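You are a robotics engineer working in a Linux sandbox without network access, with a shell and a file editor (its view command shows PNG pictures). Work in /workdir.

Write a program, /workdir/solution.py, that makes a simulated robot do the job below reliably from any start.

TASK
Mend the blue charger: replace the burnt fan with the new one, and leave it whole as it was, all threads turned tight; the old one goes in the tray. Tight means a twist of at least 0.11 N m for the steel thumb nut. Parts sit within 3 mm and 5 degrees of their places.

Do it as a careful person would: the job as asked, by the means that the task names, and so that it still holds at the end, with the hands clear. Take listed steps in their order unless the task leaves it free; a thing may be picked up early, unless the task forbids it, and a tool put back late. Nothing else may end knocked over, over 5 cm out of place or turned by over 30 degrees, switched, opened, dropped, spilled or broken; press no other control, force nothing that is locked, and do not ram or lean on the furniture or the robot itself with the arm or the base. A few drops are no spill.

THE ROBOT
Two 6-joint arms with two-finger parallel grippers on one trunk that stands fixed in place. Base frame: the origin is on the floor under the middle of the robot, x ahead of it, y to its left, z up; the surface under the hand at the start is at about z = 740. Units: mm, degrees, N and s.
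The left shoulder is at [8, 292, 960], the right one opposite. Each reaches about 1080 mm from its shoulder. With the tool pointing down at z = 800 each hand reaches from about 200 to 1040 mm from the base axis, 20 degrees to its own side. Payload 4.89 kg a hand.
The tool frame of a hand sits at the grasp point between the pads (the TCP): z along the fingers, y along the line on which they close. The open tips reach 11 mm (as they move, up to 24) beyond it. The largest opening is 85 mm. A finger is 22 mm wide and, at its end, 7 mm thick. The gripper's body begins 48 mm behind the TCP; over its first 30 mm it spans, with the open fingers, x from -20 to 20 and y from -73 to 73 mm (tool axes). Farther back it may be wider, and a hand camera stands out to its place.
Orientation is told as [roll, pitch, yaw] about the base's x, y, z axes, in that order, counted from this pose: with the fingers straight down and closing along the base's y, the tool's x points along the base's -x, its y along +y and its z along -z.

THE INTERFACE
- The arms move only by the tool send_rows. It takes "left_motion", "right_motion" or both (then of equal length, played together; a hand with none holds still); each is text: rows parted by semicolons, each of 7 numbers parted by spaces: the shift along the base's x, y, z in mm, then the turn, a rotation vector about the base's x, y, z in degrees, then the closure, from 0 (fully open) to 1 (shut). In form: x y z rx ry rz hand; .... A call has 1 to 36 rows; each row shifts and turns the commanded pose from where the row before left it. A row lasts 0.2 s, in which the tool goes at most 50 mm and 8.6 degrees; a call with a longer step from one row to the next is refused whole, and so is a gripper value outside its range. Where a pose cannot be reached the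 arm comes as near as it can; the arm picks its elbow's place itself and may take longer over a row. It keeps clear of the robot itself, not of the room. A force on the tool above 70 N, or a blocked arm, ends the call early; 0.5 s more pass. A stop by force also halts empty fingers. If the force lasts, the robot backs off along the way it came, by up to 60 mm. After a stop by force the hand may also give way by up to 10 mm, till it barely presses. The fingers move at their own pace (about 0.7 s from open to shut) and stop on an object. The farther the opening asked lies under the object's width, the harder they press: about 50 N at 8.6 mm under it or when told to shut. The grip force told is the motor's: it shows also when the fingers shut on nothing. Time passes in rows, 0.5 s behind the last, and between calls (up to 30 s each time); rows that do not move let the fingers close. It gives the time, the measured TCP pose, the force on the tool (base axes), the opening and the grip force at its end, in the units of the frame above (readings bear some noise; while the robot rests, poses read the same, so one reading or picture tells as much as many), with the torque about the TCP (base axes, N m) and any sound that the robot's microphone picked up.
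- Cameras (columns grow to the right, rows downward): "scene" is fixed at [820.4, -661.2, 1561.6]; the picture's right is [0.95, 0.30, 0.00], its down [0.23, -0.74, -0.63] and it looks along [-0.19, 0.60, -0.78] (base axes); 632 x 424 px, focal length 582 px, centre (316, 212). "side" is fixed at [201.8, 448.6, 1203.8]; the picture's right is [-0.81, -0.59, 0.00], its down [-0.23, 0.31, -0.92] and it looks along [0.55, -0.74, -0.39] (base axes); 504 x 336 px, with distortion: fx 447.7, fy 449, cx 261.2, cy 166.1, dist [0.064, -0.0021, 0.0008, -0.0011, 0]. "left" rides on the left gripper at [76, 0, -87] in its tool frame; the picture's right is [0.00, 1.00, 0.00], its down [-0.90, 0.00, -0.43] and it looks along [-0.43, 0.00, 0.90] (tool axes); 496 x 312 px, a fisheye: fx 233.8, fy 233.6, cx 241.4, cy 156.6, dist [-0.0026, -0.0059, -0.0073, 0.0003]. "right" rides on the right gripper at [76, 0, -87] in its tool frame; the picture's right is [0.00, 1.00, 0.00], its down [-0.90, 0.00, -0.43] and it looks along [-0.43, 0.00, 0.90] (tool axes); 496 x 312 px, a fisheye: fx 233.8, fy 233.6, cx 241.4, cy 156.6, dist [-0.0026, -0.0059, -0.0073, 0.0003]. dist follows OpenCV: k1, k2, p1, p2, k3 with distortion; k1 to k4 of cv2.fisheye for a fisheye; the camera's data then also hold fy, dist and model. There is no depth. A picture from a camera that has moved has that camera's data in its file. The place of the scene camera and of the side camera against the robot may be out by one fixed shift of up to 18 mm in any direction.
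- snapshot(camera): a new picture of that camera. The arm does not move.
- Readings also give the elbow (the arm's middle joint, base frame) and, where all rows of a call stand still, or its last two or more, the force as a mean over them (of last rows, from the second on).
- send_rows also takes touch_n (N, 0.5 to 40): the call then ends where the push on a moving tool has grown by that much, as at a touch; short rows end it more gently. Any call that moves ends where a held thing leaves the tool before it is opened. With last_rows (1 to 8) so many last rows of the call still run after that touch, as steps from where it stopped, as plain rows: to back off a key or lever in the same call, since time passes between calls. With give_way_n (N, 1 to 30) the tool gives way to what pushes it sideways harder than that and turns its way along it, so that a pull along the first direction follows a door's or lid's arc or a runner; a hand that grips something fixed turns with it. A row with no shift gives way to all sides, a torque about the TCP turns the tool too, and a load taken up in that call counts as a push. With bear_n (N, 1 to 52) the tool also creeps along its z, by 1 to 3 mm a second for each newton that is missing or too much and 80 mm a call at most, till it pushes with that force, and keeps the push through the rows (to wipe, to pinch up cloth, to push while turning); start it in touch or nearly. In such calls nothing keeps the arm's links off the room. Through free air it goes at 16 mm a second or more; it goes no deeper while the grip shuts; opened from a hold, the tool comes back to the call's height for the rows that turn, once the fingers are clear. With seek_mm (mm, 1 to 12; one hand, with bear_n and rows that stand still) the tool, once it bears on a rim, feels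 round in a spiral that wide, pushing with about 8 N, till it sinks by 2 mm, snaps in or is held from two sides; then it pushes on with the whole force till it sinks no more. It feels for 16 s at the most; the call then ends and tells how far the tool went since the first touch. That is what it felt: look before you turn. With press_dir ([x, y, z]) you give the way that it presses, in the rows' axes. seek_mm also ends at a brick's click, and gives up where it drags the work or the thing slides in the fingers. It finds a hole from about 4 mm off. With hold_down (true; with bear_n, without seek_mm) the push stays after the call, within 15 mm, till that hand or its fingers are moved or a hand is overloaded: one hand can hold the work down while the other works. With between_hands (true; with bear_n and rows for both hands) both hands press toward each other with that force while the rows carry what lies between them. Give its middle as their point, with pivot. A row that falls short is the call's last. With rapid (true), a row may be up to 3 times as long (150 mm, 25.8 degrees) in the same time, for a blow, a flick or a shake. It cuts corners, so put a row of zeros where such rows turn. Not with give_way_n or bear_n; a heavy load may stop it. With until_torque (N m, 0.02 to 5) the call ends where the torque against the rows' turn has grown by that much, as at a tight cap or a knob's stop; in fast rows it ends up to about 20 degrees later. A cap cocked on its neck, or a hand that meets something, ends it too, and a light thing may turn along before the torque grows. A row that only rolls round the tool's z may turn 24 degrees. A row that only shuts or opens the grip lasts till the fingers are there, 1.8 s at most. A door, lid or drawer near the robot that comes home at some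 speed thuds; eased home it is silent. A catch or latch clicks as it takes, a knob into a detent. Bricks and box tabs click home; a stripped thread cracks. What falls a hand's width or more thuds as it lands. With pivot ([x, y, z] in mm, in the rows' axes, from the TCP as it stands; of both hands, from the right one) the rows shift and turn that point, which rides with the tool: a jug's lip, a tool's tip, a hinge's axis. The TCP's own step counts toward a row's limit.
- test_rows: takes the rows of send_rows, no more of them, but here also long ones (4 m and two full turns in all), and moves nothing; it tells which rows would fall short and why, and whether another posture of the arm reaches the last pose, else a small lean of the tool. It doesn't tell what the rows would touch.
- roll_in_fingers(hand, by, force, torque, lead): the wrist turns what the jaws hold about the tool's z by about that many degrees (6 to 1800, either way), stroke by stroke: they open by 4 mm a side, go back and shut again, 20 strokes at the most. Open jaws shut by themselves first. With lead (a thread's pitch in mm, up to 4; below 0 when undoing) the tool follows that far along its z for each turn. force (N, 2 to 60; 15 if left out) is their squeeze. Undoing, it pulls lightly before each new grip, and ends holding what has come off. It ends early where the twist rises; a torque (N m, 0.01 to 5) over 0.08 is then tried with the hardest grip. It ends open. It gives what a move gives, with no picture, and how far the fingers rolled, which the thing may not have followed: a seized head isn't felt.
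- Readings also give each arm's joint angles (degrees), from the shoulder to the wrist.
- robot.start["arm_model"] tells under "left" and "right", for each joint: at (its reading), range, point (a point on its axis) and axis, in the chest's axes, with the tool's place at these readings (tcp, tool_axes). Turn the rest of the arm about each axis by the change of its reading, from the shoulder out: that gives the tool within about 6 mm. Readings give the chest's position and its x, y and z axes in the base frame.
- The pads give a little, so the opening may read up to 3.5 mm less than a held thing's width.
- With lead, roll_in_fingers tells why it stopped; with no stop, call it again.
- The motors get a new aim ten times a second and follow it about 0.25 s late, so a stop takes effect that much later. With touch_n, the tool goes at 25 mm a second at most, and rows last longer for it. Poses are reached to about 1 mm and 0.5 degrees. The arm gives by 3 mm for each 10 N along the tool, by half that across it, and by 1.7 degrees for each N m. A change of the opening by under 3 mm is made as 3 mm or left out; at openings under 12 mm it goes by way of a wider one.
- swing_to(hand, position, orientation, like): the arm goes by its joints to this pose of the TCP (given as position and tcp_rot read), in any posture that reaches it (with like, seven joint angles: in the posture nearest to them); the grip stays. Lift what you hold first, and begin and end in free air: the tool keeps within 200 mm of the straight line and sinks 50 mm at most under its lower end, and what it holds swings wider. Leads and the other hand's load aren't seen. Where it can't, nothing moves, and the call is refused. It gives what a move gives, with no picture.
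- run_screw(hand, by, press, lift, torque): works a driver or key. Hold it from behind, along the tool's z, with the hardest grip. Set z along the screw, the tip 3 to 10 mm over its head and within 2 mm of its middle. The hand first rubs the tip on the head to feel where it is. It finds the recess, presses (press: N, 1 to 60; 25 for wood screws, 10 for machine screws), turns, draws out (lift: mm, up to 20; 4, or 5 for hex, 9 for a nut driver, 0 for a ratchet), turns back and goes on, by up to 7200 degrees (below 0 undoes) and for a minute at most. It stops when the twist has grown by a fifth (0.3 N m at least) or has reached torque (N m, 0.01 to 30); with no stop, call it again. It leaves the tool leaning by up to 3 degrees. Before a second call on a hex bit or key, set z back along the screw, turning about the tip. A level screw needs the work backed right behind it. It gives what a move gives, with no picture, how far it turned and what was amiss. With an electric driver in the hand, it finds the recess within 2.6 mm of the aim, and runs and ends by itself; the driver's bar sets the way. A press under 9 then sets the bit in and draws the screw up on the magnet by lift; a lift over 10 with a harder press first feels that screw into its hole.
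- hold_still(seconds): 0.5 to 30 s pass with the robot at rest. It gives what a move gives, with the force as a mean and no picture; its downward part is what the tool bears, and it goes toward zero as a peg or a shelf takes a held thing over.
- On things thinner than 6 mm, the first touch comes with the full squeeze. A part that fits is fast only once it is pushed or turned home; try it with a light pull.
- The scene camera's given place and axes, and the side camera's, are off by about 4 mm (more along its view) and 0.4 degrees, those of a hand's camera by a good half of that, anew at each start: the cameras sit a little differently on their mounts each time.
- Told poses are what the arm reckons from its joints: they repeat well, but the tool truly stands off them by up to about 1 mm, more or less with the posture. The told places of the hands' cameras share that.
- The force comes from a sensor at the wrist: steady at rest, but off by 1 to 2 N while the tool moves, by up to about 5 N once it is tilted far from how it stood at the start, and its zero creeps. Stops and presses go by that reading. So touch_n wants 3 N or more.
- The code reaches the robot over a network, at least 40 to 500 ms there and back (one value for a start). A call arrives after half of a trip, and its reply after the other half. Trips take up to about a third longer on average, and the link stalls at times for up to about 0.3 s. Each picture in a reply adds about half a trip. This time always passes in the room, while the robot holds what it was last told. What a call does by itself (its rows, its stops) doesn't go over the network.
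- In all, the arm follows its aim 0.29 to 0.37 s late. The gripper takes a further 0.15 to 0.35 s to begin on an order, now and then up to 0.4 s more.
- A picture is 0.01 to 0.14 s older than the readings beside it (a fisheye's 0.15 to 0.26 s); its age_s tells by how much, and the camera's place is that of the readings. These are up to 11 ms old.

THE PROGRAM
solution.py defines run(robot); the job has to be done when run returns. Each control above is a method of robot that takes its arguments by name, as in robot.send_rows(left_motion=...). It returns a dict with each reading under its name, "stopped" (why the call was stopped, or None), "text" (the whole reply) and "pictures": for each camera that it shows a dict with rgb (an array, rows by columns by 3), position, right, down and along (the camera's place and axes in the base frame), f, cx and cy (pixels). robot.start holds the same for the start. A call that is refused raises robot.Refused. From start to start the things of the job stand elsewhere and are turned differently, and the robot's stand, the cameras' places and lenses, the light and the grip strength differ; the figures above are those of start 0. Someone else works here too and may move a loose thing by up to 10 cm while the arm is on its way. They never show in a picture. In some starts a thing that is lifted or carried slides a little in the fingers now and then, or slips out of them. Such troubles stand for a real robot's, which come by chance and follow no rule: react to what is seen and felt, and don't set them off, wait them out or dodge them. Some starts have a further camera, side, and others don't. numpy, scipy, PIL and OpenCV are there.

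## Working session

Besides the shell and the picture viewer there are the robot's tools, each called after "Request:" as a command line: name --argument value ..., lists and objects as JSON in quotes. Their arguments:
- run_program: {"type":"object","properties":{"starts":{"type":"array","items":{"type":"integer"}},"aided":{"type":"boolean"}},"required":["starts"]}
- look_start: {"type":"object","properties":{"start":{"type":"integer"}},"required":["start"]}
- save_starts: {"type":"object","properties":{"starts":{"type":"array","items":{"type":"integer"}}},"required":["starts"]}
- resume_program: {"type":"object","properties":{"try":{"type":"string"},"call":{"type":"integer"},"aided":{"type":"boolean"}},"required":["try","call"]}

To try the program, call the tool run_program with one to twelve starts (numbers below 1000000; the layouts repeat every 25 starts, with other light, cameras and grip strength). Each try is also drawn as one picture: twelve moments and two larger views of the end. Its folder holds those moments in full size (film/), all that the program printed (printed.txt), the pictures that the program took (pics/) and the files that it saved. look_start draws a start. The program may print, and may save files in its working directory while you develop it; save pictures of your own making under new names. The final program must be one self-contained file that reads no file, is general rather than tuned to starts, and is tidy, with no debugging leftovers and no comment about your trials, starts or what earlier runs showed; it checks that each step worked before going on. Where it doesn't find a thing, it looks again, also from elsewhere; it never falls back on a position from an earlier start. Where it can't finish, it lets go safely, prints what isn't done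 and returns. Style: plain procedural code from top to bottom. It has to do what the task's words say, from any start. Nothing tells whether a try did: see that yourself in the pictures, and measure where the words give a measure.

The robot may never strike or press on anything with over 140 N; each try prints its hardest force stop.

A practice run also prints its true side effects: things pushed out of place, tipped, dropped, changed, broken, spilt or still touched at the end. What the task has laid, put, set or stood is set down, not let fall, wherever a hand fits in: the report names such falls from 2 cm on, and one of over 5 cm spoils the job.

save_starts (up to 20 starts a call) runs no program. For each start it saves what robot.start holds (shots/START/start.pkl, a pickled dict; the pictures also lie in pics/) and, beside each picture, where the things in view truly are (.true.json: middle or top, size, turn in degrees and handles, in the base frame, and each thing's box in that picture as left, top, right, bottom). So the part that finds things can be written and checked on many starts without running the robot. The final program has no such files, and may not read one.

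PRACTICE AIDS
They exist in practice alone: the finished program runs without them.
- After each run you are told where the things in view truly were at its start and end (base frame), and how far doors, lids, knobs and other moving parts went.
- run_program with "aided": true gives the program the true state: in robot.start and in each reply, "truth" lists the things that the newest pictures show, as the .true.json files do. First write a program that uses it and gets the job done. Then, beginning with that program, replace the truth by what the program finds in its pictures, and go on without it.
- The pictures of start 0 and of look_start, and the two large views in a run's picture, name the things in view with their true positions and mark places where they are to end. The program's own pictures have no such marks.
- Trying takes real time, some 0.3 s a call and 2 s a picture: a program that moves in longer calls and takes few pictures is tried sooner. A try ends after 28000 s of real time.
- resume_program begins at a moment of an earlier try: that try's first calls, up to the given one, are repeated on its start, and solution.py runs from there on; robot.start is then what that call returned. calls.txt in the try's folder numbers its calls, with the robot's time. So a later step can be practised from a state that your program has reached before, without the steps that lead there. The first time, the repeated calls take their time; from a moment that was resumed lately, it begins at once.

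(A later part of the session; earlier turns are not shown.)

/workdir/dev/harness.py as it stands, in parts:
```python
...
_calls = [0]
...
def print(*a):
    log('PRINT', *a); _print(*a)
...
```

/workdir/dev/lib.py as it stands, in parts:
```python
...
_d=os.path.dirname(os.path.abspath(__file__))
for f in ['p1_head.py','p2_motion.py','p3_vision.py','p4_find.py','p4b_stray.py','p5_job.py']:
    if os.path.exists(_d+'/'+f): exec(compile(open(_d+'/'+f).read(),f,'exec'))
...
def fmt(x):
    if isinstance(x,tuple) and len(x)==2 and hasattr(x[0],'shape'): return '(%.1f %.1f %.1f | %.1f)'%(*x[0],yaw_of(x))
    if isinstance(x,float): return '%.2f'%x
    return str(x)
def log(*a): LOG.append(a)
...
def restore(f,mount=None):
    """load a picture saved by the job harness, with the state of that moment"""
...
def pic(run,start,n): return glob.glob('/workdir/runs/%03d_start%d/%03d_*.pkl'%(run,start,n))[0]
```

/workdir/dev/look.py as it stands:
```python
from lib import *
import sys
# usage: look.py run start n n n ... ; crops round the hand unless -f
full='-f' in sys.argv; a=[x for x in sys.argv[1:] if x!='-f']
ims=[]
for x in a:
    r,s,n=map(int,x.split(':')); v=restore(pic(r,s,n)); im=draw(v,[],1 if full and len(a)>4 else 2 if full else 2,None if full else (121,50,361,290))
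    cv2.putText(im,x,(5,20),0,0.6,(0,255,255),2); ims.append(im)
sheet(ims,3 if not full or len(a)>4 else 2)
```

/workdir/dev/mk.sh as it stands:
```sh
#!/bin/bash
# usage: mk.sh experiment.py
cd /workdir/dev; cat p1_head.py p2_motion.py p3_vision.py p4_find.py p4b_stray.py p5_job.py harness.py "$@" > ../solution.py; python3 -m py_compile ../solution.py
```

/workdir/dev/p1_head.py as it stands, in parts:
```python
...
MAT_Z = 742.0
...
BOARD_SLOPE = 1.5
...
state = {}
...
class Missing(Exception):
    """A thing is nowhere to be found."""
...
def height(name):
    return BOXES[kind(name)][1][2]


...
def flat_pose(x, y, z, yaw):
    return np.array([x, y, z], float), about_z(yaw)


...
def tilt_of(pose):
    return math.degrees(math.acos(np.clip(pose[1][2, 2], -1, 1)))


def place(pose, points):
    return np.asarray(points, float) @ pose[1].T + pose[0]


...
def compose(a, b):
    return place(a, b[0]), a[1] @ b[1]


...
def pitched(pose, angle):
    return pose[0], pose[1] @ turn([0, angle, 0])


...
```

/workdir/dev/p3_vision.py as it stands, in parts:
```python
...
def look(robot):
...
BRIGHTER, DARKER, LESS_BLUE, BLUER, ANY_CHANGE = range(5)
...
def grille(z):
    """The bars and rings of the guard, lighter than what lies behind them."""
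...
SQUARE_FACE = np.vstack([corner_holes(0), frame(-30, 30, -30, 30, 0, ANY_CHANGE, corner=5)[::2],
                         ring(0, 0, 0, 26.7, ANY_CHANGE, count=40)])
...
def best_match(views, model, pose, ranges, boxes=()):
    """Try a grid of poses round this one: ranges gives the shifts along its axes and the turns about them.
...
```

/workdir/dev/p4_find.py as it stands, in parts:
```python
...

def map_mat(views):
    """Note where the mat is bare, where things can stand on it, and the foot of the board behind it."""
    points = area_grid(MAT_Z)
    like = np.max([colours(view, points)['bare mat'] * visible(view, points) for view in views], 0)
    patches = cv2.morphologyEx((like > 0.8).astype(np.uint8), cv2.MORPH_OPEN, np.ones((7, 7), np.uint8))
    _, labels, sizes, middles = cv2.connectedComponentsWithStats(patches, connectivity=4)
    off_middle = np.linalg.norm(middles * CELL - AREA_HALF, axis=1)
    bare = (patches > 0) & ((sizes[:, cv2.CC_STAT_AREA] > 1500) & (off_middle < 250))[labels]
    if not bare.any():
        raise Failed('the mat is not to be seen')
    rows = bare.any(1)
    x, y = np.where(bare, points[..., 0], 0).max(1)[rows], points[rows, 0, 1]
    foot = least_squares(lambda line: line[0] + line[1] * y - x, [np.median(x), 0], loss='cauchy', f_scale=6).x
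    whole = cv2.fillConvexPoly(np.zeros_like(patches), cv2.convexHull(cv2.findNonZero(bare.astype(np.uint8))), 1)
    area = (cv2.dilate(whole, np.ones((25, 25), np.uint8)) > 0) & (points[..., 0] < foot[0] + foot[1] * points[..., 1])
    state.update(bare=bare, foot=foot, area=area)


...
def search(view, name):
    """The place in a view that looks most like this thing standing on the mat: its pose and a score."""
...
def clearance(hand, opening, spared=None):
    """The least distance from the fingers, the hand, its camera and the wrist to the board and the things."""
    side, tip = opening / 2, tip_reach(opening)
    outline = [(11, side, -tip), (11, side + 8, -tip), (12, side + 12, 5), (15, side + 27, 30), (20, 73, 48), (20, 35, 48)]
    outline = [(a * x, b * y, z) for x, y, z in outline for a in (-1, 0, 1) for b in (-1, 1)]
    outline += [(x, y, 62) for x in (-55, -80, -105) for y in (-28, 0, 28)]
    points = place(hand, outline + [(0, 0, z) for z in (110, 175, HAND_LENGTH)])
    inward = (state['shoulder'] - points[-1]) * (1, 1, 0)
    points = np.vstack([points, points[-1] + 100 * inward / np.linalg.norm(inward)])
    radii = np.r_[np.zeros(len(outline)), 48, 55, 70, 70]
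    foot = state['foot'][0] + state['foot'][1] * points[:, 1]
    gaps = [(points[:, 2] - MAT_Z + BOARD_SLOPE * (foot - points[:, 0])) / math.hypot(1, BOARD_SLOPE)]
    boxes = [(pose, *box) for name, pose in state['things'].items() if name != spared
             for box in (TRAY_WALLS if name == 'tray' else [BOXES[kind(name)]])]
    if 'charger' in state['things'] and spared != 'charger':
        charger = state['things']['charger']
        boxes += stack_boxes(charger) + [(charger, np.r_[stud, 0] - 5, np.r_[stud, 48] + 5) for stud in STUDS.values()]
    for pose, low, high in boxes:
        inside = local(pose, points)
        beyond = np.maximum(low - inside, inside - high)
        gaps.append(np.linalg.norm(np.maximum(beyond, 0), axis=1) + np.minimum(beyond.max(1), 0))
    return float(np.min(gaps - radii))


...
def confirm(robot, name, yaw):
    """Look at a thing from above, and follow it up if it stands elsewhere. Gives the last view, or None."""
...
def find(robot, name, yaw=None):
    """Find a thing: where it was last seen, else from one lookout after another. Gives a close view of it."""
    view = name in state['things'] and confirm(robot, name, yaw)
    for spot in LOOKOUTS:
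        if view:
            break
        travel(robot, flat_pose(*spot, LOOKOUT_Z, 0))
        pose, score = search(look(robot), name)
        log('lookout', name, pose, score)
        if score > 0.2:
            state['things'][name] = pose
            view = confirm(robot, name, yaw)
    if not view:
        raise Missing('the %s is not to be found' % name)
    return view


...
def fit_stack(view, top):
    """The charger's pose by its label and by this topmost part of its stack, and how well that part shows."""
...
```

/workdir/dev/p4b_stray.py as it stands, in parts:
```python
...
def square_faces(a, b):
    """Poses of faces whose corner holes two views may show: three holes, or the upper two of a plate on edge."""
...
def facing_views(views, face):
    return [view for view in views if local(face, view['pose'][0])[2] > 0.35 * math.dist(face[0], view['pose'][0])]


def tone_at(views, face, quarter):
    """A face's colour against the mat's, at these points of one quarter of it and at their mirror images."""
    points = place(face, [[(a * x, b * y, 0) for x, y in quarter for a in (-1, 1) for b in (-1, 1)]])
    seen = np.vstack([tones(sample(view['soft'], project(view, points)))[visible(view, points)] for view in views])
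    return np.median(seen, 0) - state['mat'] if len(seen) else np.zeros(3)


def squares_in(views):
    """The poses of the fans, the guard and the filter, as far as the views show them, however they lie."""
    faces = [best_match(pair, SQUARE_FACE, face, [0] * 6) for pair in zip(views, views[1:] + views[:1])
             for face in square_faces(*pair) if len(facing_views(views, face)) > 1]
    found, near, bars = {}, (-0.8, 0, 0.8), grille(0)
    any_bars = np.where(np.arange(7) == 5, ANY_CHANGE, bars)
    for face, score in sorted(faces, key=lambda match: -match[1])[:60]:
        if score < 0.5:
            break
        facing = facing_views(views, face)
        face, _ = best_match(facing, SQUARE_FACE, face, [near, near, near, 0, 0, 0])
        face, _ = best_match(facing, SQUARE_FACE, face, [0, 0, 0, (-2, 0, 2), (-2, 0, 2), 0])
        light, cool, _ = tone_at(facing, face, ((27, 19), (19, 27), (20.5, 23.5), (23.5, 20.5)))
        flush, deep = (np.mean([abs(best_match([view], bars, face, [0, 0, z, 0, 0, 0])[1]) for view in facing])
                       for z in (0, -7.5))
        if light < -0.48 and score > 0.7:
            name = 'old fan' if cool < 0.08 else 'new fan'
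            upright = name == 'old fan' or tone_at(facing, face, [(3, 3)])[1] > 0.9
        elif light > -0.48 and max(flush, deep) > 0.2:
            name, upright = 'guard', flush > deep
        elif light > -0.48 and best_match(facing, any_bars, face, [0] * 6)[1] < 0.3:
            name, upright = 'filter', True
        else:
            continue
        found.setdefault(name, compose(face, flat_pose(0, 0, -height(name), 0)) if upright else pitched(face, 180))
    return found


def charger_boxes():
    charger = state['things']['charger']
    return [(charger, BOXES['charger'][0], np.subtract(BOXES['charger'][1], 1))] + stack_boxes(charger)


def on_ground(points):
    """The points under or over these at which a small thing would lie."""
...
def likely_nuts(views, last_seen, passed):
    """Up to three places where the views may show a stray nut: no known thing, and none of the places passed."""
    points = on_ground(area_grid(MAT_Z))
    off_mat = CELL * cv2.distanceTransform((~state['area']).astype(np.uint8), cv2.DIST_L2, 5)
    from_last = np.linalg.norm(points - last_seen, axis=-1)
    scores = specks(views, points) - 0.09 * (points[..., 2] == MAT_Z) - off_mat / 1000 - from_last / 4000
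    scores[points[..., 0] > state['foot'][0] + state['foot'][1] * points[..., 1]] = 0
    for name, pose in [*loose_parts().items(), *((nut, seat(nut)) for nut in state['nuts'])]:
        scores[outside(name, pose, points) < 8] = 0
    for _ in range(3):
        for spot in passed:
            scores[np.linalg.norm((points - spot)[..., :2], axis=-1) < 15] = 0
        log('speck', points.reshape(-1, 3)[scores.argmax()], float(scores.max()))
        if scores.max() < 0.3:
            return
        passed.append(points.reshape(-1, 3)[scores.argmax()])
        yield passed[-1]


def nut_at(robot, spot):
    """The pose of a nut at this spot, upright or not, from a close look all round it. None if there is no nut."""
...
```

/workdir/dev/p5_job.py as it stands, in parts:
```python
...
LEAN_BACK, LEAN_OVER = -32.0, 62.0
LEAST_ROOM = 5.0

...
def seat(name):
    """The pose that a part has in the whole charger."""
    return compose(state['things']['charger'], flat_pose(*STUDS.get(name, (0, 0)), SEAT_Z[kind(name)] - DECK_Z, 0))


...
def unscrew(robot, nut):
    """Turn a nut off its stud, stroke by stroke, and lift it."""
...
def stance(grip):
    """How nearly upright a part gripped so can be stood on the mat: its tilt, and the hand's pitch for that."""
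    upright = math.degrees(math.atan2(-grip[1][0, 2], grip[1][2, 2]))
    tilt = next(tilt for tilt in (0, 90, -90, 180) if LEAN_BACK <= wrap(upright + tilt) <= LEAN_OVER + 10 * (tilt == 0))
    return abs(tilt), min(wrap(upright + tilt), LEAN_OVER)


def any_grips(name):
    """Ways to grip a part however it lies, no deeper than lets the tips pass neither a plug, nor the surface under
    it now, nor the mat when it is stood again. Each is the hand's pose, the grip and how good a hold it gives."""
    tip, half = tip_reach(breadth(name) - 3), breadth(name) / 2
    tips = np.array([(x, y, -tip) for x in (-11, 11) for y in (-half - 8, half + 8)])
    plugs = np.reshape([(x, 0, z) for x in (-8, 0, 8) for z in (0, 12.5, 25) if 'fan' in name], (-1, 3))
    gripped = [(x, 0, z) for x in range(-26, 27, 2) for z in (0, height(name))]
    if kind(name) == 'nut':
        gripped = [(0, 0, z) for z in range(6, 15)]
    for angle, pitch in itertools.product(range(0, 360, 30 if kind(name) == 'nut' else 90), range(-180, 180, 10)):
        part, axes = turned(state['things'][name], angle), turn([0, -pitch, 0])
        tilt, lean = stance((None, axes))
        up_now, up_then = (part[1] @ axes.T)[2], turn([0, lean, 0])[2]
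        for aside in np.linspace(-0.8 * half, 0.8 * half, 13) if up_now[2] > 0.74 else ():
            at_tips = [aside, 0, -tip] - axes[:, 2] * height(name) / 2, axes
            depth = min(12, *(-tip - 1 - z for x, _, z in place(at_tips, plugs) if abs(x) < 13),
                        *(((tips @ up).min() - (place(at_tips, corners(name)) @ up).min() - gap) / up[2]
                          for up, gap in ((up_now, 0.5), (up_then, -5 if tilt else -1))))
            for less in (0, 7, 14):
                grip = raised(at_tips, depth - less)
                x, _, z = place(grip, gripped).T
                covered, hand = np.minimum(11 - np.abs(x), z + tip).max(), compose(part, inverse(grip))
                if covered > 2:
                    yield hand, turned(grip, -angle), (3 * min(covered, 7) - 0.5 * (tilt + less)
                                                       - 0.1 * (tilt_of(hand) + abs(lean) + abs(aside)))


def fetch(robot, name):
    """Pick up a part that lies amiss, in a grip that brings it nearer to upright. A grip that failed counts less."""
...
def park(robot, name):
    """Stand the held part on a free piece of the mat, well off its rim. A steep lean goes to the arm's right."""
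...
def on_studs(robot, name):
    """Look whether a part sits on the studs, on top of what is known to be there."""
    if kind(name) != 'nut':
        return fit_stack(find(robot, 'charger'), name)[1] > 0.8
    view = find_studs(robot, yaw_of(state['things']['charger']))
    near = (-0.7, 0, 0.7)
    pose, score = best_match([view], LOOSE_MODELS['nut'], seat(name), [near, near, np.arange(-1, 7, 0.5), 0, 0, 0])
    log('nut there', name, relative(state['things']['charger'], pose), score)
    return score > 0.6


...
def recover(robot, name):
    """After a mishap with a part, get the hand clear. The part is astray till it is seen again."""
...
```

```bash
cd /workdir/dev; cat > ed.py <<'EOF'
def sub(f, a, b):
    s = open(f).read()
    assert s.count(a) == 1, (f, a, s.count(a))
    open(f, 'w').write(s.replace(a, b))
def between(f, a, b, new):
    s = open(f).read()
    i = s.index(a); j = s.index(b, i)
    open(f, 'w').write(s[:i] + new + s[j:])
EOF
python3 - <<'EOF'
from ed import *
between('p4b_stray.py', 'def squares_in(views):', 'def charger_boxes():', '''def square_part(views, face):
    """Which part a face with corner holes belongs to, if any, and whether it is that part's top."""
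    light, cool, _ = tone_at(views, face, ((27, 19), (19, 27), (20.5, 23.5), (23.5, 20.5)))
    bars = grille(0)
    flush, deep = (np.mean([abs(best_match([view], bars, face, [0, 0, z, 0, 0, 0])[1]) for view in views]) for z in (0, -7.5))
    bars[:, 5] = ANY_CHANGE
    if max(flush, deep) > 0.15 and light > -0.8:
        return 'guard', flush > deep
    if light < -0.48:
        return ('old fan', True) if cool < 0.08 else ('new fan', tone_at(views, face, [(3, 3)])[1] > 0.9)
    return 'filter' if best_match(views, bars, face, [0] * 6)[1] < 0.3 else None, True


def squares_in(views):
    """The poses of the fans, the guard and the filter, as far as the views show them, however they lie."""
    faces = [best_match(pair, SQUARE_FACE, face, [0] * 6) for pair in zip(views, views[1:] + views[:1])
             for face in square_faces(*pair) if len(facing_views(views, face)) > 1 and before_board(face[0]) > 0]
    found, near = {}, (-0.8, 0, 0.8)
    for face, score in sorted(faces, key=lambda match: -match[1]):
        on_edge = abs(face[0][2] - MAT_Z - 30) < 3 and abs(tilt_of(face) - 90) < 3
        if score > (0.42 if on_edge else 0.66):
            facing = facing_views(views, face)
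            face, _ = best_match(facing, SQUARE_FACE, face, [near, near, near, 0, 0, 0])
            face, score = best_match(facing, SQUARE_FACE, face, [0, 0, near, (-2, 0, 2), (-2, 0, 2), 0])
            name, is_top = square_part(facing, face)
            log('face', face, tilt_of(face), score, name, is_top)
            if name and score > 0.45:
                found.setdefault(name, compose(face, flat_pose(0, 0, -height(name), 0)) if is_top else pitched(face, 180))
    return found


''')
sub('p4b_stray.py', "scores[points[..., 0] > state['foot'][0] + state['foot'][1] * points[..., 1]] = 0", "scores[before_board(points) < 0] = 0")
sub('p4_find.py', '''def map_mat(views):''', '''def before_board(points):
    """How far points lie before the foot of the board."""
    return state['foot'][0] + state['foot'][1] * points[..., 1] - points[..., 0]


def map_mat(views):''')
sub('p4_find.py', """    foot = least_squares(lambda line""", """    state['foot'] = least_squares(lambda line""")
sub('p4_find.py', """    area = (cv2.dilate(whole, np.ones((25, 25), np.uint8)) > 0) & (points[..., 0] < foot[0] + foot[1] * points[..., 1])
    state.update(bare=bare, foot=foot, area=area)
""", """    state.update(bare=bare, area=(cv2.dilate(whole, np.ones((25, 25), np.uint8)) > 0) & (before_board(points) > 0))
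""")
sub('p4_find.py', """    foot = state['foot'][0] + state['foot'][1] * points[:, 1]
    gaps = [(points[:, 2] - MAT_Z + BOARD_SLOPE * (foot - points[:, 0])) / math.hypot(1, BOARD_SLOPE)]
""", """    gaps = [(points[:, 2] - MAT_Z + BOARD_SLOPE * before_board(points)) / math.hypot(1, BOARD_SLOPE)]
""")
sub('p4_find.py', """    view = name in state['things'] and confirm(robot, name, yaw)
""", """    known = dict(state['things'])
    view = name in known and confirm(robot, name, yaw)
""")
sub('p4_find.py', """    if not view:
        raise Missing(""", """    if not view:
        state['things'] = known
        raise Missing(""")
sub('p5_job.py', """        return fit_stack(find(robot, 'charger'), name)[1] > 0.8
""", """        try:
            return fit_stack(find(robot, 'charger'), name)[1] > 0.8
        except Missing:
            return False
""")
EOF
./mk.sh; cat > t58.py <<'EOF'
from lib import *
import time,sys
sets=[(39,401,71,8),(39,406,46,8),(39,404,14,8),(39,409,54,8),(38,318,40,8),(38,318,50,8),(40,414,45,8),(37,214,73,8),(37,214,62,8),(37,214,12,8),(41,406,23,8),(41,406,31,6),(41,406,37,8),(41,406,45,8),(41,406,55,6),(41,406,69,8),(41,415,39,8),(41,415,65,8),(41,415,73,8),(41,415,161,8),(41,417,98,8),(41,417,107,8),(41,408,52,8)]
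for run,start,a,n in sets[int(sys.argv[1])::2]:
    try: vs=[restore(pic(run,start,k)) for k in range(a,a+n)]
    except IndexError: continue
    t=time.time(); f=squares_in(vs)
    print(run,start,a,' '.join('%s %s t%.0f;'%(k,fmt(p),tilt_of(p)) for k,p in f.items()),'%.1fs'%(time.time()-t))
EOF
python3 t58.py 0 > /tmp/a.txt & python3 t58.py 1; wait; cat /tmp/a.txt; ls ../runs | grep -E '^03[567]'
```

```text
39 406 46 new fan (901.9 -76.7 741.5 | -160.0) t1; guard (724.7 -81.8 834.7 | 145.8) t20; 0.8s
39 409 54 old fan (610.4 41.0 746.3 | 79.2) t2; 0.4s
38 318 50 guard (670.5 -369.3 742.4 | 112.2) t1; filter (670.4 -240.4 741.9 | 123.9) t1; 1.8s
37 214 73 old fan (681.4 -178.5 797.5 | -107.8) t2; filter (576.1 38.2 742.0 | -135.5) t1; 0.9s
37 214 12 new fan (662.9 -332.7 741.7 | -158.3) t1; guard (596.2 -65.1 751.5 | -3.2) t179; filter (680.1 -177.9 823.2 | 72.4) t0; 2.1s
41 406 31 new fan (901.2 -77.0 742.7 | -160.2) t0; guard (837.5 -218.5 751.1 | -131.5) t12; 0.7s
41 406 45 old fan (723.4 -79.0 798.2 | -125.0) t1; guard (837.9 -218.9 750.7 | 48.0) t11; 1.8s
41 406 69 new fan (901.5 -78.0 743.1 | -159.8) t2; filter (814.8 -182.2 750.5 | 29.9) t16; 1.5s
41 415 65 new fan (733.1 -71.5 741.7 | -60.3) t1; old fan (883.9 -61.6 797.5 | 146.3) t1; guard (850.3 -222.1 771.9 | 4.1) t90; 0.8s
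41 415 161 new fan (733.0 -71.8 741.7 | -59.4) t1; old fan (882.9 -62.6 797.4 | 147.2) t1; guard (850.7 -222.4 772.6 | 4.6) t90; 0.9s
41 417 107 new fan (882.7 -165.0 797.8 | 144.7) t0; 2.5s
39 401 71 new fan (630.1 -189.3 797.3 | -142.5) t0; 2.1s
39 404 14 new fan (742.8 -356.6 741.1 | 68.4) t0; 0.9s
38 318 40 guard (670.3 -240.5 752.5 | 124.3) t0; new fan (781.5 -192.2 797.1 | -152.0) t3; 2.6s
40 414 45 new fan (661.4 -332.3 742.7 | 111.5) t2; 0.3s
37 214 62 new fan (662.8 -333.4 741.4 | 20.7) t0; guard (550.2 -298.4 742.8 | 90.1) t0; filter (680.3 -177.8 822.8 | 73.6) t1; 4.3s
41 406 23 new fan (901.7 -76.0 741.5 | 19.8) t1; guard (837.6 -219.0 750.3 | 139.0) t12; 3.5s
41 406 37 new fan (901.8 -76.1 741.9 | -160.8) t1; guard (837.5 -219.2 750.4 | 138.7) t12; 1.7s
41 406 55 new fan (901.1 -76.8 742.4 | -159.8) t0; 0.6s
41 415 39 new fan (733.2 -71.7 741.4 | 119.9) t1; old fan (883.3 -61.7 798.4 | 148.0) t1; guard (768.7 -193.8 758.6 | -133.9) t163; filter (828.6 -103.8 802.0 | 43.7) t11; 3.4s
41 415 73 new fan (732.7 -71.7 741.3 | -150.4) t0; old fan (883.6 -61.4 797.5 | -121.7) t1; guard (850.1 -222.7 772.4 | -175.8) t90; 0.7s
41 417 98 old fan (685.5 -123.5 745.3 | -150.4) t2; new fan (874.3 -180.5 824.2 | 118.7) t42; 0.4s
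41 408 52 new fan (640.4 2.3 741.4 | -53.7) t1; old fan (702.9 48.2 741.7 | 71.8) t1; 1.9s
035_start307
036_start201
037_start214
```

```bash
cd /workdir/dev; cat mkres.py b_mend.py; cat e12.py | head -70; sed -n '1095,1115p' ../runs/041_start402/calls.txt | cut -c1-160
```

```text
import sys,pickle,base64,glob,subprocess,zlib
# usage: mkres.py body.py run:start:picture ...  -> solution.py that restores the state of the picture resumed at and runs body(robot, key)
ds={}
for a in sys.argv[2:]:
    r,s,n=map(int,a.split(':'))
    d=pickle.load(open(glob.glob('/workdir/runs/%03d_start%d/%03d_*.pkl'%(r,s,n))[0],'rb'))
    ds[a]=dict(state=d['state'],read=d['read'],maps=d['maps'],at=list(d['pic']['position']))
    calls=[l.split()[0] for l in open('/workdir/runs/%03d_start%d/calls.txt'%(r,s)) if 'snapshot' in l]
    total=len(glob.glob('/workdir/runs/%03d_start%d/[0-9][0-9][0-9]_*.pkl'%(r,s)))
    print(a,'-> try %03d_start%d call'%(r,s),calls[len(calls)-total+n-1])
blob=base64.b64encode(zlib.compress(pickle.dumps(ds))).decode()
open('/tmp/exp.py','w').write('''
import base64, zlib
def run(robot):
    ds = pickle.loads(zlib.decompress(base64.b64decode(%r)))
    key = min(ds, key=lambda k: np.linalg.norm(np.subtract(ds[k]['at'], robot.start['pictures']['right']['position'])))
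    d = ds[key]
    state.clear(); state.update(d['state']); state['reply'] = d['read']
    for k, m in d['maps'].items(): state[k] = np.unpackbits(m)[:361*361].reshape(361, 361).astype(bool)
    body(robot, key)
'''%blob+open(sys.argv[1]).read())
subprocess.run(['./mk.sh','/tmp/exp.py'])
def body(robot, key):
    for k, v in dict(astray=set(), done=[], tried=[]).items(): state.setdefault(k, v)
    try:
        mend(robot)
        print('Done')
    except (Failed, Missing, robot.Refused) as trouble:
        print('Stopped', trouble)
    let_go(robot)

import random
def nut_truth(robot):
    for cam in ('right', 'scene'):
        t = robot.snapshot(camera=cam).get('truth') or []
        _calls[0] += 1
        for x in (t['things'] if isinstance(t, dict) else t):
            if 'thumb nut' in x['name'] and math.dist(x['centre'][:2], seat('nut 2')[0][:2]) > 3:
                return x
def mend(robot):
    rng = random.Random(int(1000 * abs(state['mount'][0])))
    unscrew(robot, 'nut 1')
    ch = state['things']['charger']
    bare = area_grid(MAT_Z)[state['bare']]
    right, left = bare[:, 1].min(), bare[:, 1].max()
    spots = [('guard', place(ch, [0, -5, 43])), ('deck', place(ch, [55, 25, 0])), ('white', np.array([700, right - 110, 740])),
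             ('guard', place(ch, [8, -12, 43])), ('deck', place(ch, [-62, -8, 0])), ('tray', state['things']['tray'][0] + [0, 0, 4]),
             ('white', np.array([650, right - 90, 740])), ('deck', place(ch, [60, -30, 0])), ('guard', place(ch, [-25, -25, 50]))]
    state['astray'].add('nut 1')
    for tag, spot in spots:
        lean = rng.choice([0, 35, 45])
        hand = pitched(with_wrist(flat_pose(*spot[:2], spot[2] + 25 + rng.choice([10, 20]), 0), 90), lean)
        hand = hand[0] + np.r_[(spot - place(hand, [0, 0, -20]))[:2], 0], hand[1]
        travel(robot, hand)
        state['held'] = None
        set_fingers(robot, 30)
        robot.hold_still(seconds=2); _calls[0] += 1
        rise(robot)
        t = nut_truth(robot)
        if t is None or t['centre'][2] < 700:
            log('LOST', tag, t); return
        c = np.array(t['centre'])
        a = rng.uniform(0, 6.3)
        first = _n[0] + 1
        circle_round(robot, c + 60 * np.array([math.cos(a), math.sin(a), 0]), 0, VIEW_Z)
        second = _n[0] + 1
        circle_round(robot, c + [rng.uniform(-3, 3), rng.uniform(-3, 3), 0], 0, c[2] + 81)
        log('DATA', repr((tag, first, second, _n[0], t['centre'], t['yaw'], t['tilt'])))
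        t = nut_truth(robot) or t
        c = np.array(t['centre'])
        if math.dist(c[:2], seat('nut 1')[0][:2]) < 2: return
        for attempt in range(3):
            yaws = range(0, 360, 15) if t['tilt'] < 20 or t['tilt'] > 160 else [t['yaw'] + 90 * k for k in range(4)]
            hands = sorted((flat_pose(c[0], c[1], c[2] + 19, y) for y in yaws), key=lambda h: -merit(h, 28, 'tray'))
            set_fingers(robot, 28)
            travel(robot, raised(hands[attempt], 30))
            line_up(robot, raised(hands[attempt], 20))
            if not feel(robot, hands[attempt], 3, 5):
                set_fingers(robot, 0)
                if state['width'] > 5: break
            rise(robot)
        else:
            log('LOST grip'); return
        rise(robot)
1095 1777.2 s snapshot
1096 1778.6 s snapshot
1097 1778.8 s snapshot
1098 1780.7 s send_rows
1099 1782.3 s send_rows
1100 1790.3 s send_rows
1101 1791.5 s send_rows
1102 1793.2 s send_rows
1103 1794.4 s send_rows
1104 1795.7 s send_rows
1105 1798.2 s send_rows
1106 1799.8 s send_rows
1107 1802.5 s send_rows
1108 1804.3 s send_rows
1109 1811.5 s send_rows
1110 1812.6 s send_rows
1111 1820.2 s send_rows
1112 1823.1 s send_rows
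1113 1824.5 s send_rows
1114 1826.5 s send_rows
1115 1829.2 s send_rows
```

```bash
cd /workdir/dev; sed -i 's/(up_then, -5 if tilt else -1)/(up_then, -5 if tilt else GAP_THEN)/' p5_job.py; sed -i 's/^LEAST_ROOM = 5.0/LEAST_ROOM = 5.0\nGAP_THEN = -1/' p5_job.py; cat > e13.py <<'EOF'

import random
def nut_truth(robot, cams=('right', 'scene')):
    for cam in cams:
        t = robot.snapshot(camera=cam).get('truth') or []
        _calls[0] += 1
        for x in (t['things'] if isinstance(t, dict) else t):
            if 'thumb nut' in x['name'] and math.dist(x['centre'][:2], seat('nut 2')[0][:2]) > 3:
                return x['centre'], x['tilt']
_release = release
def release(robot):
    if not state.get('watch'): return _release(robot)
    look(robot)
    log('T touch', nut_truth(robot), state['hand'], state['reply']['right_force'])
    _release(robot)
    look(robot)
    log('T open', nut_truth(robot))
_any = any_grips
def mend(robot):
    global GAP_THEN, any_grips
    rng = random.Random(int(1000 * abs(state['mount'][0])))
    unscrew(robot, 'nut 1')
    park(robot, 'nut 1')
    state['astray'].add('nut 1')
    pose = state['things']['nut 1']
    for cycle in range(22):
        try:
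            upright = tilt_of(pose) < 4
            GAP_THEN = rng.choice([-1, 0.7])
            any_grips = (lambda name: (w for w in _any(name) if stance(w[1])[0] == 90)) if upright else _any
            state['things']['nut 1'] = pose
            state['tried'] = []
            fetch(robot, 'nut 1')
            state['watch'] = stance(state['grip'])[0] == 0
            if state['watch']:
                look(robot)
                log('T held', GAP_THEN, nut_truth(robot), compose(state['hand'], state['grip']), tilt_of(compose(state['hand'], state['grip'])))
            state['bare'] = bare0.copy() if cycle else state['bare']
            if not cycle: bare0 = state['bare'].copy()
            park(robot, 'nut 1')
        except Failed as e:
            log('T failed', e); recover(robot, 'nut 1')
            if state['held']: park(robot, 'nut 1')
        t = nut_truth(robot)
        log('T end', state.get('watch'), t)
        if t is None or t[0][2] < 700: return
        if t[1] < 3:
            pose = flat_pose(*t[0][:2], MAT_Z, 0)
        else:
            pose = nut_at(robot, on_ground(np.array([t[0]], float))[0] + [rng.uniform(-1, 1), rng.uniform(-1, 1), 0])
            if pose is None: return
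            log('T seen', place(pose, [0, 0, 7]), pose[1][:, 2])
EOF
./mk.sh e13.py
```

```text
(no output)
```

Request:
run_program --starts '[404,411,413]' --aided true

```text
start 404: the program ran to its end; ended at 1554 s after 777 calls; force stops 0; side effects: none; picture: runs/042_start404/film.png
truly, at the start (base frame, mm): blue charger middle [852.0, -175.0, 795.0], turned -28.0 degrees; new fan middle [738.0, -354.0, 754.0], turned 158.0 degrees; white dust filter middle [852.0, -175.0, 828.0], turned -28.0 degrees; grey finger guard middle [852.0, -175.0, 837.0], turned -28.0 degrees; steel thumb nut middle [818.0, -186.0, 848.0], turned -28.0 degrees; steel thumb nut middle [886.0, -165.0, 848.0], turned -28.0 degrees; burnt fan middle [856.0, -178.0, 810.0], turned -28.0 degrees; tray top [760.0, -10.0, 746.0], turned -90.0 degrees; brown return box right front ear middle [657.0, 200.0, 741.0], turned to -0.0 degrees (shut 90.0, open 0.0); silver finned converter middle [744.0, 110.0, 752.0], turned 3.0 degrees; brown return box inner wall middle [613.0, 300.0, 741.0], turned to 0.0 degrees (shut 90.0, open 0.0); brown return box right side middle [726.0, 199.0, 741.0], turned to 0.0 degrees (shut 90.0, open 0.0); brown return box wall top middle [635.0, 300.0, 741.0], turned to -0.0 degrees (shut 90.0, open 0.0); brown return box front wall middle [658.0, 300.0, 741.0], turned to -0.0 degrees (shut 90.0, open 0.0); tray middle [760.0, -10.0, 754.0], turned -90.0 degrees; brown return box middle [726.0, 300.0, 741.0], turned -90.0 degrees
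truly, at the end (base frame, mm): blue charger middle [852.0, -176.0, 795.0], turned -28.0 degrees; new fan middle [738.0, -354.0, 754.0], turned 158.0 degrees; white dust filter middle [852.0, -176.0, 828.0], turned -28.0 degrees; grey finger guard middle [852.0, -176.0, 837.0], turned -28.0 degrees; steel thumb nut middle [660.0, -169.0, 749.0], turned 54.0 degrees; steel thumb nut middle [886.0, -165.0, 848.0], turned -28.0 degrees; burnt fan middle [856.0, -178.0, 810.0], turned -28.0 degrees; tray top [760.0, -10.0, 746.0], turned -90.0 degrees; tray middle [760.0, -10.0, 754.0], turned -90.0 degrees; silver finned converter middle [744.0, 110.0, 752.0], turned 3.0 degrees; brown return box left front ear middle [657.0, 400.0, 741.0], turned to -0.0 degrees (shut 90.0, open 0.0); brown return box inner wall middle [613.0, 300.0, 741.0], turned to 0.0 degrees (shut 90.0, open 0.0); brown return box wall top middle [635.0, 300.0, 741.0], turned to -0.0 degrees (shut 90.0, open 0.0); brown return box front wall middle [658.0, 300.0, 741.0], turned to -0.0 degrees (shut 90.0, open 0.0); brown return box left side middle [726.0, 401.0, 741.0], turned to 0.0 degrees (shut 90.0, open 0.0)
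truly, parts that move: brown return box right front ear turns from 90 (shut) to 0 (open) degrees: -0 at the start, -0 to -0 on the way, -0 at the end; brown return box inner wall turns from 90 (shut) to 0 (open) degrees: 0 at the start, 0 to 0 on the way, 0 at the end; brown return box right side turns from 90 (shut) to 0 (open) degrees: 0 at the start, 0 to 0 on the way, 0 at the end; brown return box wall top turns from 90 (shut) to 0 (open) degrees: -0 at the start, -0 to -0 on the way, -0 at the end; brown return box front wall turns from 90 (shut) to 0 (open) degrees: -0 at the start, -0 to -0 on the way, -0 at the end; brown return box left front ear turns from 90 (shut) to 0 (open) degrees: -0 at the start, -0 to -0 on the way, -0 at the end; brown return box left side turns from 90 (shut) to 0 (open) degrees: 0 at the start, 0 to 0 on the way, 0 at the end; brown return box right back ear turns from 90 (shut) to 0 (open) degrees: 0 at the start, 0 to 0 on the way, 0 at the end
Done: the new fan is in, both nuts are tight and the burnt fan is in the tray.

start 411: the program ran to its end; ended at 1551 s after 795 calls; force stops 0; side effects: none; picture: runs/042_start411/film.png
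truly, at the start (base frame, mm): blue charger middle [849.0, -62.0, 795.0], turned -118.0 degrees; new fan middle [909.0, -224.0, 754.0], turned 82.0 degrees; white dust filter middle [849.0, -62.0, 828.0], turned -118.0 degrees; grey finger guard middle [849.0, -62.0, 837.0], turned -118.0 degrees; steel thumb nut middle [838.0, -28.0, 848.0], turned -118.0 degrees; steel thumb nut middle [859.0, -95.0, 848.0], turned -118.0 degrees; burnt fan middle [846.0, -66.0, 810.0], turned -118.0 degrees; tray top [860.0, 140.0, 746.0], turned -90.0 degrees; brown return box right front ear middle [757.0, 350.0, 741.0], turned to -0.0 degrees (shut 90.0, open 0.0); silver finned converter middle [844.0, 260.0, 752.0], turned 3.0 degrees; brown return box right side middle [826.0, 349.0, 741.0], turned to 0.0 degrees (shut 90.0, open 0.0); brown return box inner wall middle [713.0, 450.0, 741.0], turned to 0.0 degrees (shut 90.0, open 0.0); tray middle [860.0, 140.0, 754.0], turned -90.0 degrees; brown return box wall top middle [735.0, 450.0, 741.0], turned to -0.0 degrees (shut 90.0, open 0.0); brown return box front wall middle [758.0, 450.0, 741.0], turned to -0.0 degrees (shut 90.0, open 0.0); brown return box right back ear middle [893.0, 350.0, 741.0], turned to 0.0 degrees (shut 90.0, open 0.0)
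truly, at the end (base frame, mm): blue charger middle [849.0, -62.0, 795.0], turned -118.0 degrees; new fan middle [909.0, -224.0, 754.0], turned 82.0 degrees; white dust filter middle [849.0, -62.0, 828.0], turned -118.0 degrees; grey finger guard middle [849.0, -62.0, 837.0], turned -118.0 degrees; steel thumb nut middle [760.0, -186.0, 750.0], turned 8.0 degrees; steel thumb nut middle [859.0, -95.0, 848.0], turned -118.0 degrees; burnt fan middle [846.0, -66.0, 810.0], turned -118.0 degrees; tray top [860.0, 140.0, 746.0], turned -90.0 degrees; tray middle [860.0, 140.0, 754.0], turned -90.0 degrees; brown return box inner wall middle [713.0, 450.0, 741.0], turned to 0.0 degrees (shut 90.0, open 0.0); brown return box wall top middle [735.0, 450.0, 741.0], turned to -0.0 degrees (shut 90.0, open 0.0)
truly, parts that move: brown return box right front ear turns from 90 (shut) to 0 (open) degrees: -0 at the start, -0 to -0 on the way, -0 at the end; brown return box right side turns from 90 (shut) to 0 (open) degrees: 0 at the start, 0 to 0 on the way, 0 at the end; brown return box inner wall turns from 90 (shut) to 0 (open) degrees: 0 at the start, 0 to 0 on the way, 0 at the end; brown return box wall top turns from 90 (shut) to 0 (open) degrees: -0 at the start, -0 to -0 on the way, -0 at the end; brown return box front wall turns from 90 (shut) to 0 (open) degrees: -0 at the start, -0 to -0 on the way, -0 at the end; brown return box right back ear turns from 90 (shut) to 0 (open) degrees: 0 at the start, 0 to 0 on the way, 0 at the end; brown return box right lid wing turns from 90 (shut) to 0 (open) degrees: 0 at the start, 0 to 0 on the way, 0 at the end
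Done: the new fan is in, both nuts are tight and the burnt fan is in the tray.

start 413: the program ran to its end; ended at 367 s after 176 calls; force stops 0; side effects: none; picture: runs/042_start413/film.png
truly, at the start (base frame, mm): blue charger middle [681.0, -78.0, 795.0], turned -119.0 degrees; new fan middle [771.0, -275.0, 754.0], turned -112.0 degrees; white dust filter middle [681.0, -78.0, 828.0], turned -119.0 degrees; grey finger guard middle [681.0, -78.0, 837.0], turned -119.0 degrees; steel thumb nut middle [671.0, -44.0, 848.0], turned -119.0 degrees; steel thumb nut middle [691.0, -112.0, 848.0], turned -119.0 degrees; burnt fan middle [679.0, -82.0, 810.0], turned -119.0 degrees; tray top [710.0, 90.0, 746.0], turned -90.0 degrees; silver finned converter middle [694.0, 210.0, 752.0], turned 3.0 degrees; brown return box right front ear middle [607.0, 300.0, 741.0], turned to -0.0 degrees (shut 90.0, open 0.0); tray middle [710.0, 90.0, 754.0], turned -90.0 degrees; brown return box right side middle [676.0, 299.0, 741.0], turned to 0.0 degrees (shut 90.0, open 0.0); brown return box inner wall middle [563.0, 400.0, 741.0], turned to 0.0 degrees (shut 90.0, open 0.0); brown return box wall top middle [585.0, 400.0, 741.0], turned to -0.0 degrees (shut 90.0, open 0.0); brown return box front wall middle [608.0, 400.0, 741.0], turned to -0.0 degrees (shut 90.0, open 0.0); brown return box right back ear middle [743.0, 300.0, 741.0], turned to 0.0 degrees (shut 90.0, open 0.0)
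truly, at the end (base frame, mm): blue charger middle [681.0, -78.0, 795.0], turned -119.0 degrees; new fan middle [771.0, -275.0, 754.0], turned -112.0 degrees; white dust filter middle [681.0, -78.0, 828.0], turned -119.0 degrees; grey finger guard middle [681.0, -78.0, 837.0], turned -119.0 degrees; steel thumb nut middle [538.0, -146.0, 750.0], turned -156.0 degrees; steel thumb nut middle [691.0, -112.0, 848.0], turned -119.0 degrees; burnt fan middle [679.0, -82.0, 810.0], turned -119.0 degrees; tray top [710.0, 90.0, 746.0], turned -90.0 degrees; brown return box inner wall middle [563.0, 400.0, 741.0], turned to 0.0 degrees (shut 90.0, open 0.0); brown return box wall top middle [585.0, 400.0, 741.0], turned to -0.0 degrees (shut 90.0, open 0.0); brown return box left front ear middle [607.0, 500.0, 741.0], turned to -0.0 degrees (shut 90.0, open 0.0); brown return box front wall middle [608.0, 400.0, 741.0], turned to -0.0 degrees (shut 90.0, open 0.0); tray middle [710.0, 90.0, 754.0], turned -90.0 degrees; brown return box left side middle [676.0, 501.0, 741.0], turned to 0.0 degrees (shut 90.0, open 0.0); brown return box right front ear middle [607.0, 300.0, 741.0], turned to -0.0 degrees (shut 90.0, open 0.0); brown return box middle [676.0, 400.0, 741.0], turned -90.0 degrees
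truly, parts that move: brown return box right front ear turns from 90 (shut) to 0 (open) degrees: -0 at the start, -0 to -0 on the way, -0 at the end; brown return box right side turns from 90 (shut) to 0 (open) degrees: 0 at the start, 0 to 0 on the way, 0 at the end; brown return box inner wall turns from 90 (shut) to 0 (open) degrees: 0 at the start, 0 to 0 on the way, 0 at the end; brown return box wall top turns from 90 (shut) to 0 (open) degrees: -0 at the start, -0 to -0 on the way, -0 at the end; brown return box front wall turns from 90 (shut) to 0 (open) degrees: -0 at the start, -0 to -0 on the way, -0 at the end; brown return box right back ear turns from 90 (shut) to 0 (open) degrees: 0 at the start, 0 to 0 on the way, 0 at the end; brown return box left front ear turns from 90 (shut) to 0 (open) degrees: -0 at the start, -0 to -0 on the way, -0 at the end; brown return box left side turns from 90 (shut) to 0 (open) degrees: 0 at the start, 0 to 0 on the way, 0 at the end
Done: the new fan is in, both nuts are tight and the burnt fan is in the tray.
```

```bash
cd /workdir/runs; for s in 404 411 413; do echo == $s; grep -E ' T |fetch|close|stances' 042_start$s/log.txt | python3 -c "
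import sys,re
o=''
for l in sys.stdin:
    p=l.split()[2]; l=l.split(None,3)[3].strip()
    if l.startswith('fetch'):
        m=re.search(r'\) ([\d.]+) \((.*?) \|.*\) \((\d+), ([-\d.]+)\)',l); o+=' | %s tilt %s grip %s ->%s'%(p,m[1],m[2],m[3])
    elif l.startswith('T held'): o+=' gap %s held t%s'%(l.split()[2], re.search(r'\], (\d+)\)',l)[1])
    elif l.startswith('T touch'): m=re.search(r'([\d.]+)\], (\d+)\)',l); o+=' touch z%s t%s'%(m[1],m[2])
    elif l.startswith('T open'): m=re.search(r'([\d.]+)\], (\d+)\)',l); o+=' open t%s'%m[2]
    elif l.startswith('T end'): m=re.search(r'([\d.]+)\], (\d+)\)',l); print(o,'END',m[2] if m else l); o=''
    elif l.startswith('T failed'): o+=' '+l
    elif l.startswith('close'): o+=l
print(o)
"; done
```

```text
== 404
 | p14 tilt 40.00 grip -8.8 0.0 -27.0 ->90 END 90
close 0.81 | p22 tilt 20.00 grip 10.8 0.0 -23.6 ->0 gap 0.70 held t90 touch z749.0 t8 open t0 END 0
 | p25 tilt 40.00 grip -7.7 0.0 -27.0 ->90 END 90
close 0.80 | p33 tilt 0.00 grip -7.0 0.0 -16.1 ->90 END 90
close 0.81 | p41 tilt 20.00 grip 9.8 0.0 -23.2 ->0 gap -1 held t90 touch z750.0 t8 open t0 END 0
 | p44 tilt 40.00 grip -7.7 0.0 -27.0 ->90 END 90
close 0.81 | p52 tilt 20.00 grip 9.8 0.0 -23.2 ->0 gap -1 held t90 touch z750.0 t8 open t0 END 0
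 | p55 tilt 40.00 grip -7.7 0.0 -27.0 ->90 END 90
close 0.80 | p63 tilt 20.00 grip 8.7 0.0 -23.4 ->0 gap -1 held t91 touch z751.0 t9 open t0 END 0
 | p66 tilt 40.00 grip -7.7 0.0 -27.0 ->90 END 90
close 0.81 | p74 tilt 0.00 grip -7.0 0.0 -16.1 ->90 END 90
close 0.82 | p82 tilt 20.00 grip 9.8 0.0 -23.2 ->0 gap -1 held t89 touch z750.0 t7 open t0 END 0
 | p85 tilt 40.00 grip -7.7 0.0 -27.0 ->90 END 90
close 0.81 | p93 tilt 20.00 grip 9.8 0.0 -23.2 ->0 gap -1 held t90 touch z750.0 t8 open t0 END 0
 | p96 tilt 40.00 grip -7.7 0.0 -27.0 ->90 END 90
close 0.81 | p104 tilt 20.00 grip 9.8 0.0 -23.2 ->0 gap -1 held t90 touch z751.0 t8 open t0 END 0
 | p107 tilt 40.00 grip -7.7 0.0 -27.0 ->90 END 90
close 0.81 | p115 tilt 20.00 grip 8.7 0.0 -23.4 ->0 gap -1 held t90 touch z752.0 t8 open t0 END 0
 | p118 tilt 40.00 grip -7.7 0.0 -27.0 ->90 END 90
close 0.81 | p126 tilt 20.00 grip 10.8 0.0 -23.6 ->0 gap 0.70 held t89 touch z749.0 t6 open t0 END 0
 | p129 tilt 40.00 grip -7.7 0.0 -27.0 ->90 END 90
close 0.82 | p137 tilt 20.00 grip 9.8 0.0 -23.2 ->0 gap -1 held t90 touch z750.0 t8 open t0 END 0

== 411
 | p14 tilt 40.00 grip -7.7 0.0 -27.0 ->90 END 90
close 0.83 | p22 tilt 10.00 grip -10.1 0.0 -16.2 ->90 END 90
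close 0.77 | p30 tilt 20.00 grip 9.8 0.0 -23.2 ->0 gap -1 held t90 touch z750.0 t6 open t0 END 0
 | p33 tilt 40.00 grip -7.7 0.0 -27.0 ->90 END 90
close 0.82 | p41 tilt 20.00 grip 10.8 0.0 -23.6 ->0 gap 0.70 held t90 touch z750.0 t8 open t0 END 0
 | p44 tilt 40.00 grip -7.7 0.0 -27.0 ->90 END 90
close 0.81 | p52 tilt 20.00 grip 9.8 0.0 -23.2 ->0 gap -1 held t90 touch z749.0 t8 open t0 END 0
 | p55 tilt 40.00 grip -7.7 0.0 -27.0 ->90 END 90
close 0.82 | p63 tilt 20.00 grip 10.8 0.0 -23.6 ->0 gap 0.70 held t89 touch z750.0 t90 open t90 END 90
close 0.79 | p74 tilt 0.00 grip -2.7 0.0 -16.1 ->90 END 90
close 0.77 | p82 tilt 0.00 grip -4.9 0.0 -16.1 ->90 END 90
close 0.76 | p90 tilt 20.00 grip 10.8 0.0 -23.6 ->0 gap 0.70 held t91 touch z750.0 t91 open t90 END 90
close 0.81 | p101 tilt 20.00 grip 10.8 0.0 -23.6 ->0 gap 0.70 held t89 touch z749.0 t7 open t0 END 0
 | p104 tilt 40.00 grip -7.7 0.0 -27.0 ->90 END 90
close 0.81 | p112 tilt 20.00 grip 10.8 0.0 -23.6 ->0 gap 0.70 held t90 touch z749.0 t7 open t0 END 0
 | p115 tilt 40.00 grip -7.7 0.0 -27.0 ->90 END 90
close 0.83 | p123 tilt 20.00 grip 10.8 0.0 -23.6 ->0 gap 0.70 held t90 touch z750.0 t7 open t0 END 0
 | p126 tilt 40.00 grip -7.7 0.0 -27.0 ->90 END 90
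close 0.81 | p134 tilt 20.00 grip 9.8 0.0 -23.2 ->0 gap -1 held t90 touch z750.0 t8 open t0 END 0
 | p137 tilt 40.00 grip -7.7 0.0 -27.0 ->90 END 90
close 0.82 | p145 tilt 20.00 grip 9.8 0.0 -23.2 ->0 gap -1 held t90 touch z751.0 t8 open t0 END 0
 | p148 tilt 40.00 grip -7.7 0.0 -27.0 ->90 END 90
close 0.81
== 413
 | p14 tilt 40.00 grip -7.7 0.0 -27.0 ->90 END 90
close 0.82 | p22 tilt 20.00 grip 10.8 0.0 -23.6 ->0 gap 0.70 held t90 touch z751.0 t8 open t0 END 0
 | p25 tilt 40.00 grip -7.7 0.0 -27.0 ->90 END 90
close 0.10
```

```bash
cd /workdir/runs; grep -E ' T |park|down|close' 042_start413/log.txt | cut -c1-150 | tail -8;  grep -E ' T (touch|held|open|end)|park|down|Mishap|!!' 042_start411/log.txt | cut -c1-150 | sed -n '/p63/,/p101/p'; for s in 404 411; do grep -E 'down nut|T end' 042_start$s/log.txt | python3 -c "
import sys,re,math
for l in sys.stdin:
    if 'down' in l: m=re.search(r'\(([-\d.]+) ([-\d.]+)',l); a=(float(m[1]),float(m[2]))
    else:
        m=re.search(r'\[([-\d.]+), ([-\d.]+), [\d.]+\], (\d+)',l)
        if m[3]!='0': print('%.0f'%math.dist(a,(float(m[1]),float(m[2]))),end=' ')
print()"; done
```

```text
 286s c129 p23 down nut 1 True (569.9 -190.0 742.6 | 100.7) 741.53
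 286s c131 p24 T touch ([570.0, -190.0, 751.0], 8) (572.8 -205.5 763.3 | -79.4) [2.9, 4.9, -2.4]
 288s c134 p25 T open ([570.0, -191.0, 749.0], 0)
 291s c136 p25 T end True ([570.0, -191.0, 749.0], 0)
 316s c149 p25 park nut 1 (570.0 -190.0 742.0 | 89.0) 50.00 50.54
 333s c153 p25 down nut 1 True (569.5 -190.5 754.8 | -79.5) 746.82
 337s c156 p25 T end False ([571.0, -198.0, 749.0], 90)
 363s c174 p33 close 0.10
7 6 6 7 6 6 8 8 8 7 10 6 
7 11 8 6 14 5 8 7 2 7 8 20 7 6 
```

```bash
cd /workdir/runs; awk '$3=="p63"||$3=="p64"||$3=="p65"||$3=="p66"||$3=="p90"||$3=="p91"||$3=="p92"||$3=="p93"' 042_start411/log.txt | cut -c1-170; cd ../dev; python3 look.py 42:411:63 42:411:64 42:411:90 42:411:91 42:411:101 42:411:102
```

```text
 658s c325 p63 close 0.82
 658s c325 p63 nut stances (745.3 -179.1 742.0 | -42.0) 0.65
 658s c325 p63 T seen [ 745.28 -179.06  750.  ] [ 0.74 -0.67  0.  ]
 658s c325 p63 fetch nut 1 (753.6 -186.6 768.5 | 138.0) 20.00 (10.8 0.0 -23.6 | -180.0) (0, 62.0) 5.83 9.64
 684s c341 p64 T held 0.70 ([746.0, -179.0, 922.0], 89) (740.3 -173.8 921.5 | 106.1) 90.30
 684s c341 p64 park nut 1 (760.0 -180.0 742.0 | 98.5) 62.00 32.83
 704s c345 p64 down nut 1 True (760.2 -180.1 741.9 | 98.5) 740.84
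 704s c347 p65 T touch ([760.0, -178.0, 750.0], 90) (762.5 -195.8 762.5 | -81.2) [2.1, 0.5, 2.0]
 706s c350 p66 T open ([759.0, -175.0, 750.0], 90)
 709s c352 p66 T end True ([759.0, -175.0, 750.0], 90)
 876s c444 p90 close 0.76
 876s c444 p90 nut stances (763.2 -172.8 742.0 | -60.0) 0.66
 876s c444 p90 T seen [ 763.22 -172.82  750.  ] [ 0.5  -0.87  0.  ]
 876s c444 p90 fetch nut 1 (768.9 -182.6 768.5 | 120.0) 20.00 (10.8 0.0 -23.6 | -180.0) (0, 62.0) 5.83 15.08
 901s c455 p91 T held 0.70 ([763.0, -173.0, 920.0], 91) (759.7 -167.0 921.6 | -23.5) 90.00
 901s c455 p91 park nut 1 (760.0 -180.0 742.0 | 98.5) 62.00 32.83
 920s c459 p91 down nut 1 True (760.3 -180.3 746.2 | 98.6) 745.09
 920s c461 p92 T touch ([760.0, -178.0, 750.0], 91) (762.6 -195.8 766.9 | -81.3) [1.0, 0.1, 3.2]
 922s c464 p93 T open ([760.0, -178.0, 750.0], 90)
 925s c466 p93 T end True ([760.0, -178.0, 750.0], 90)
```

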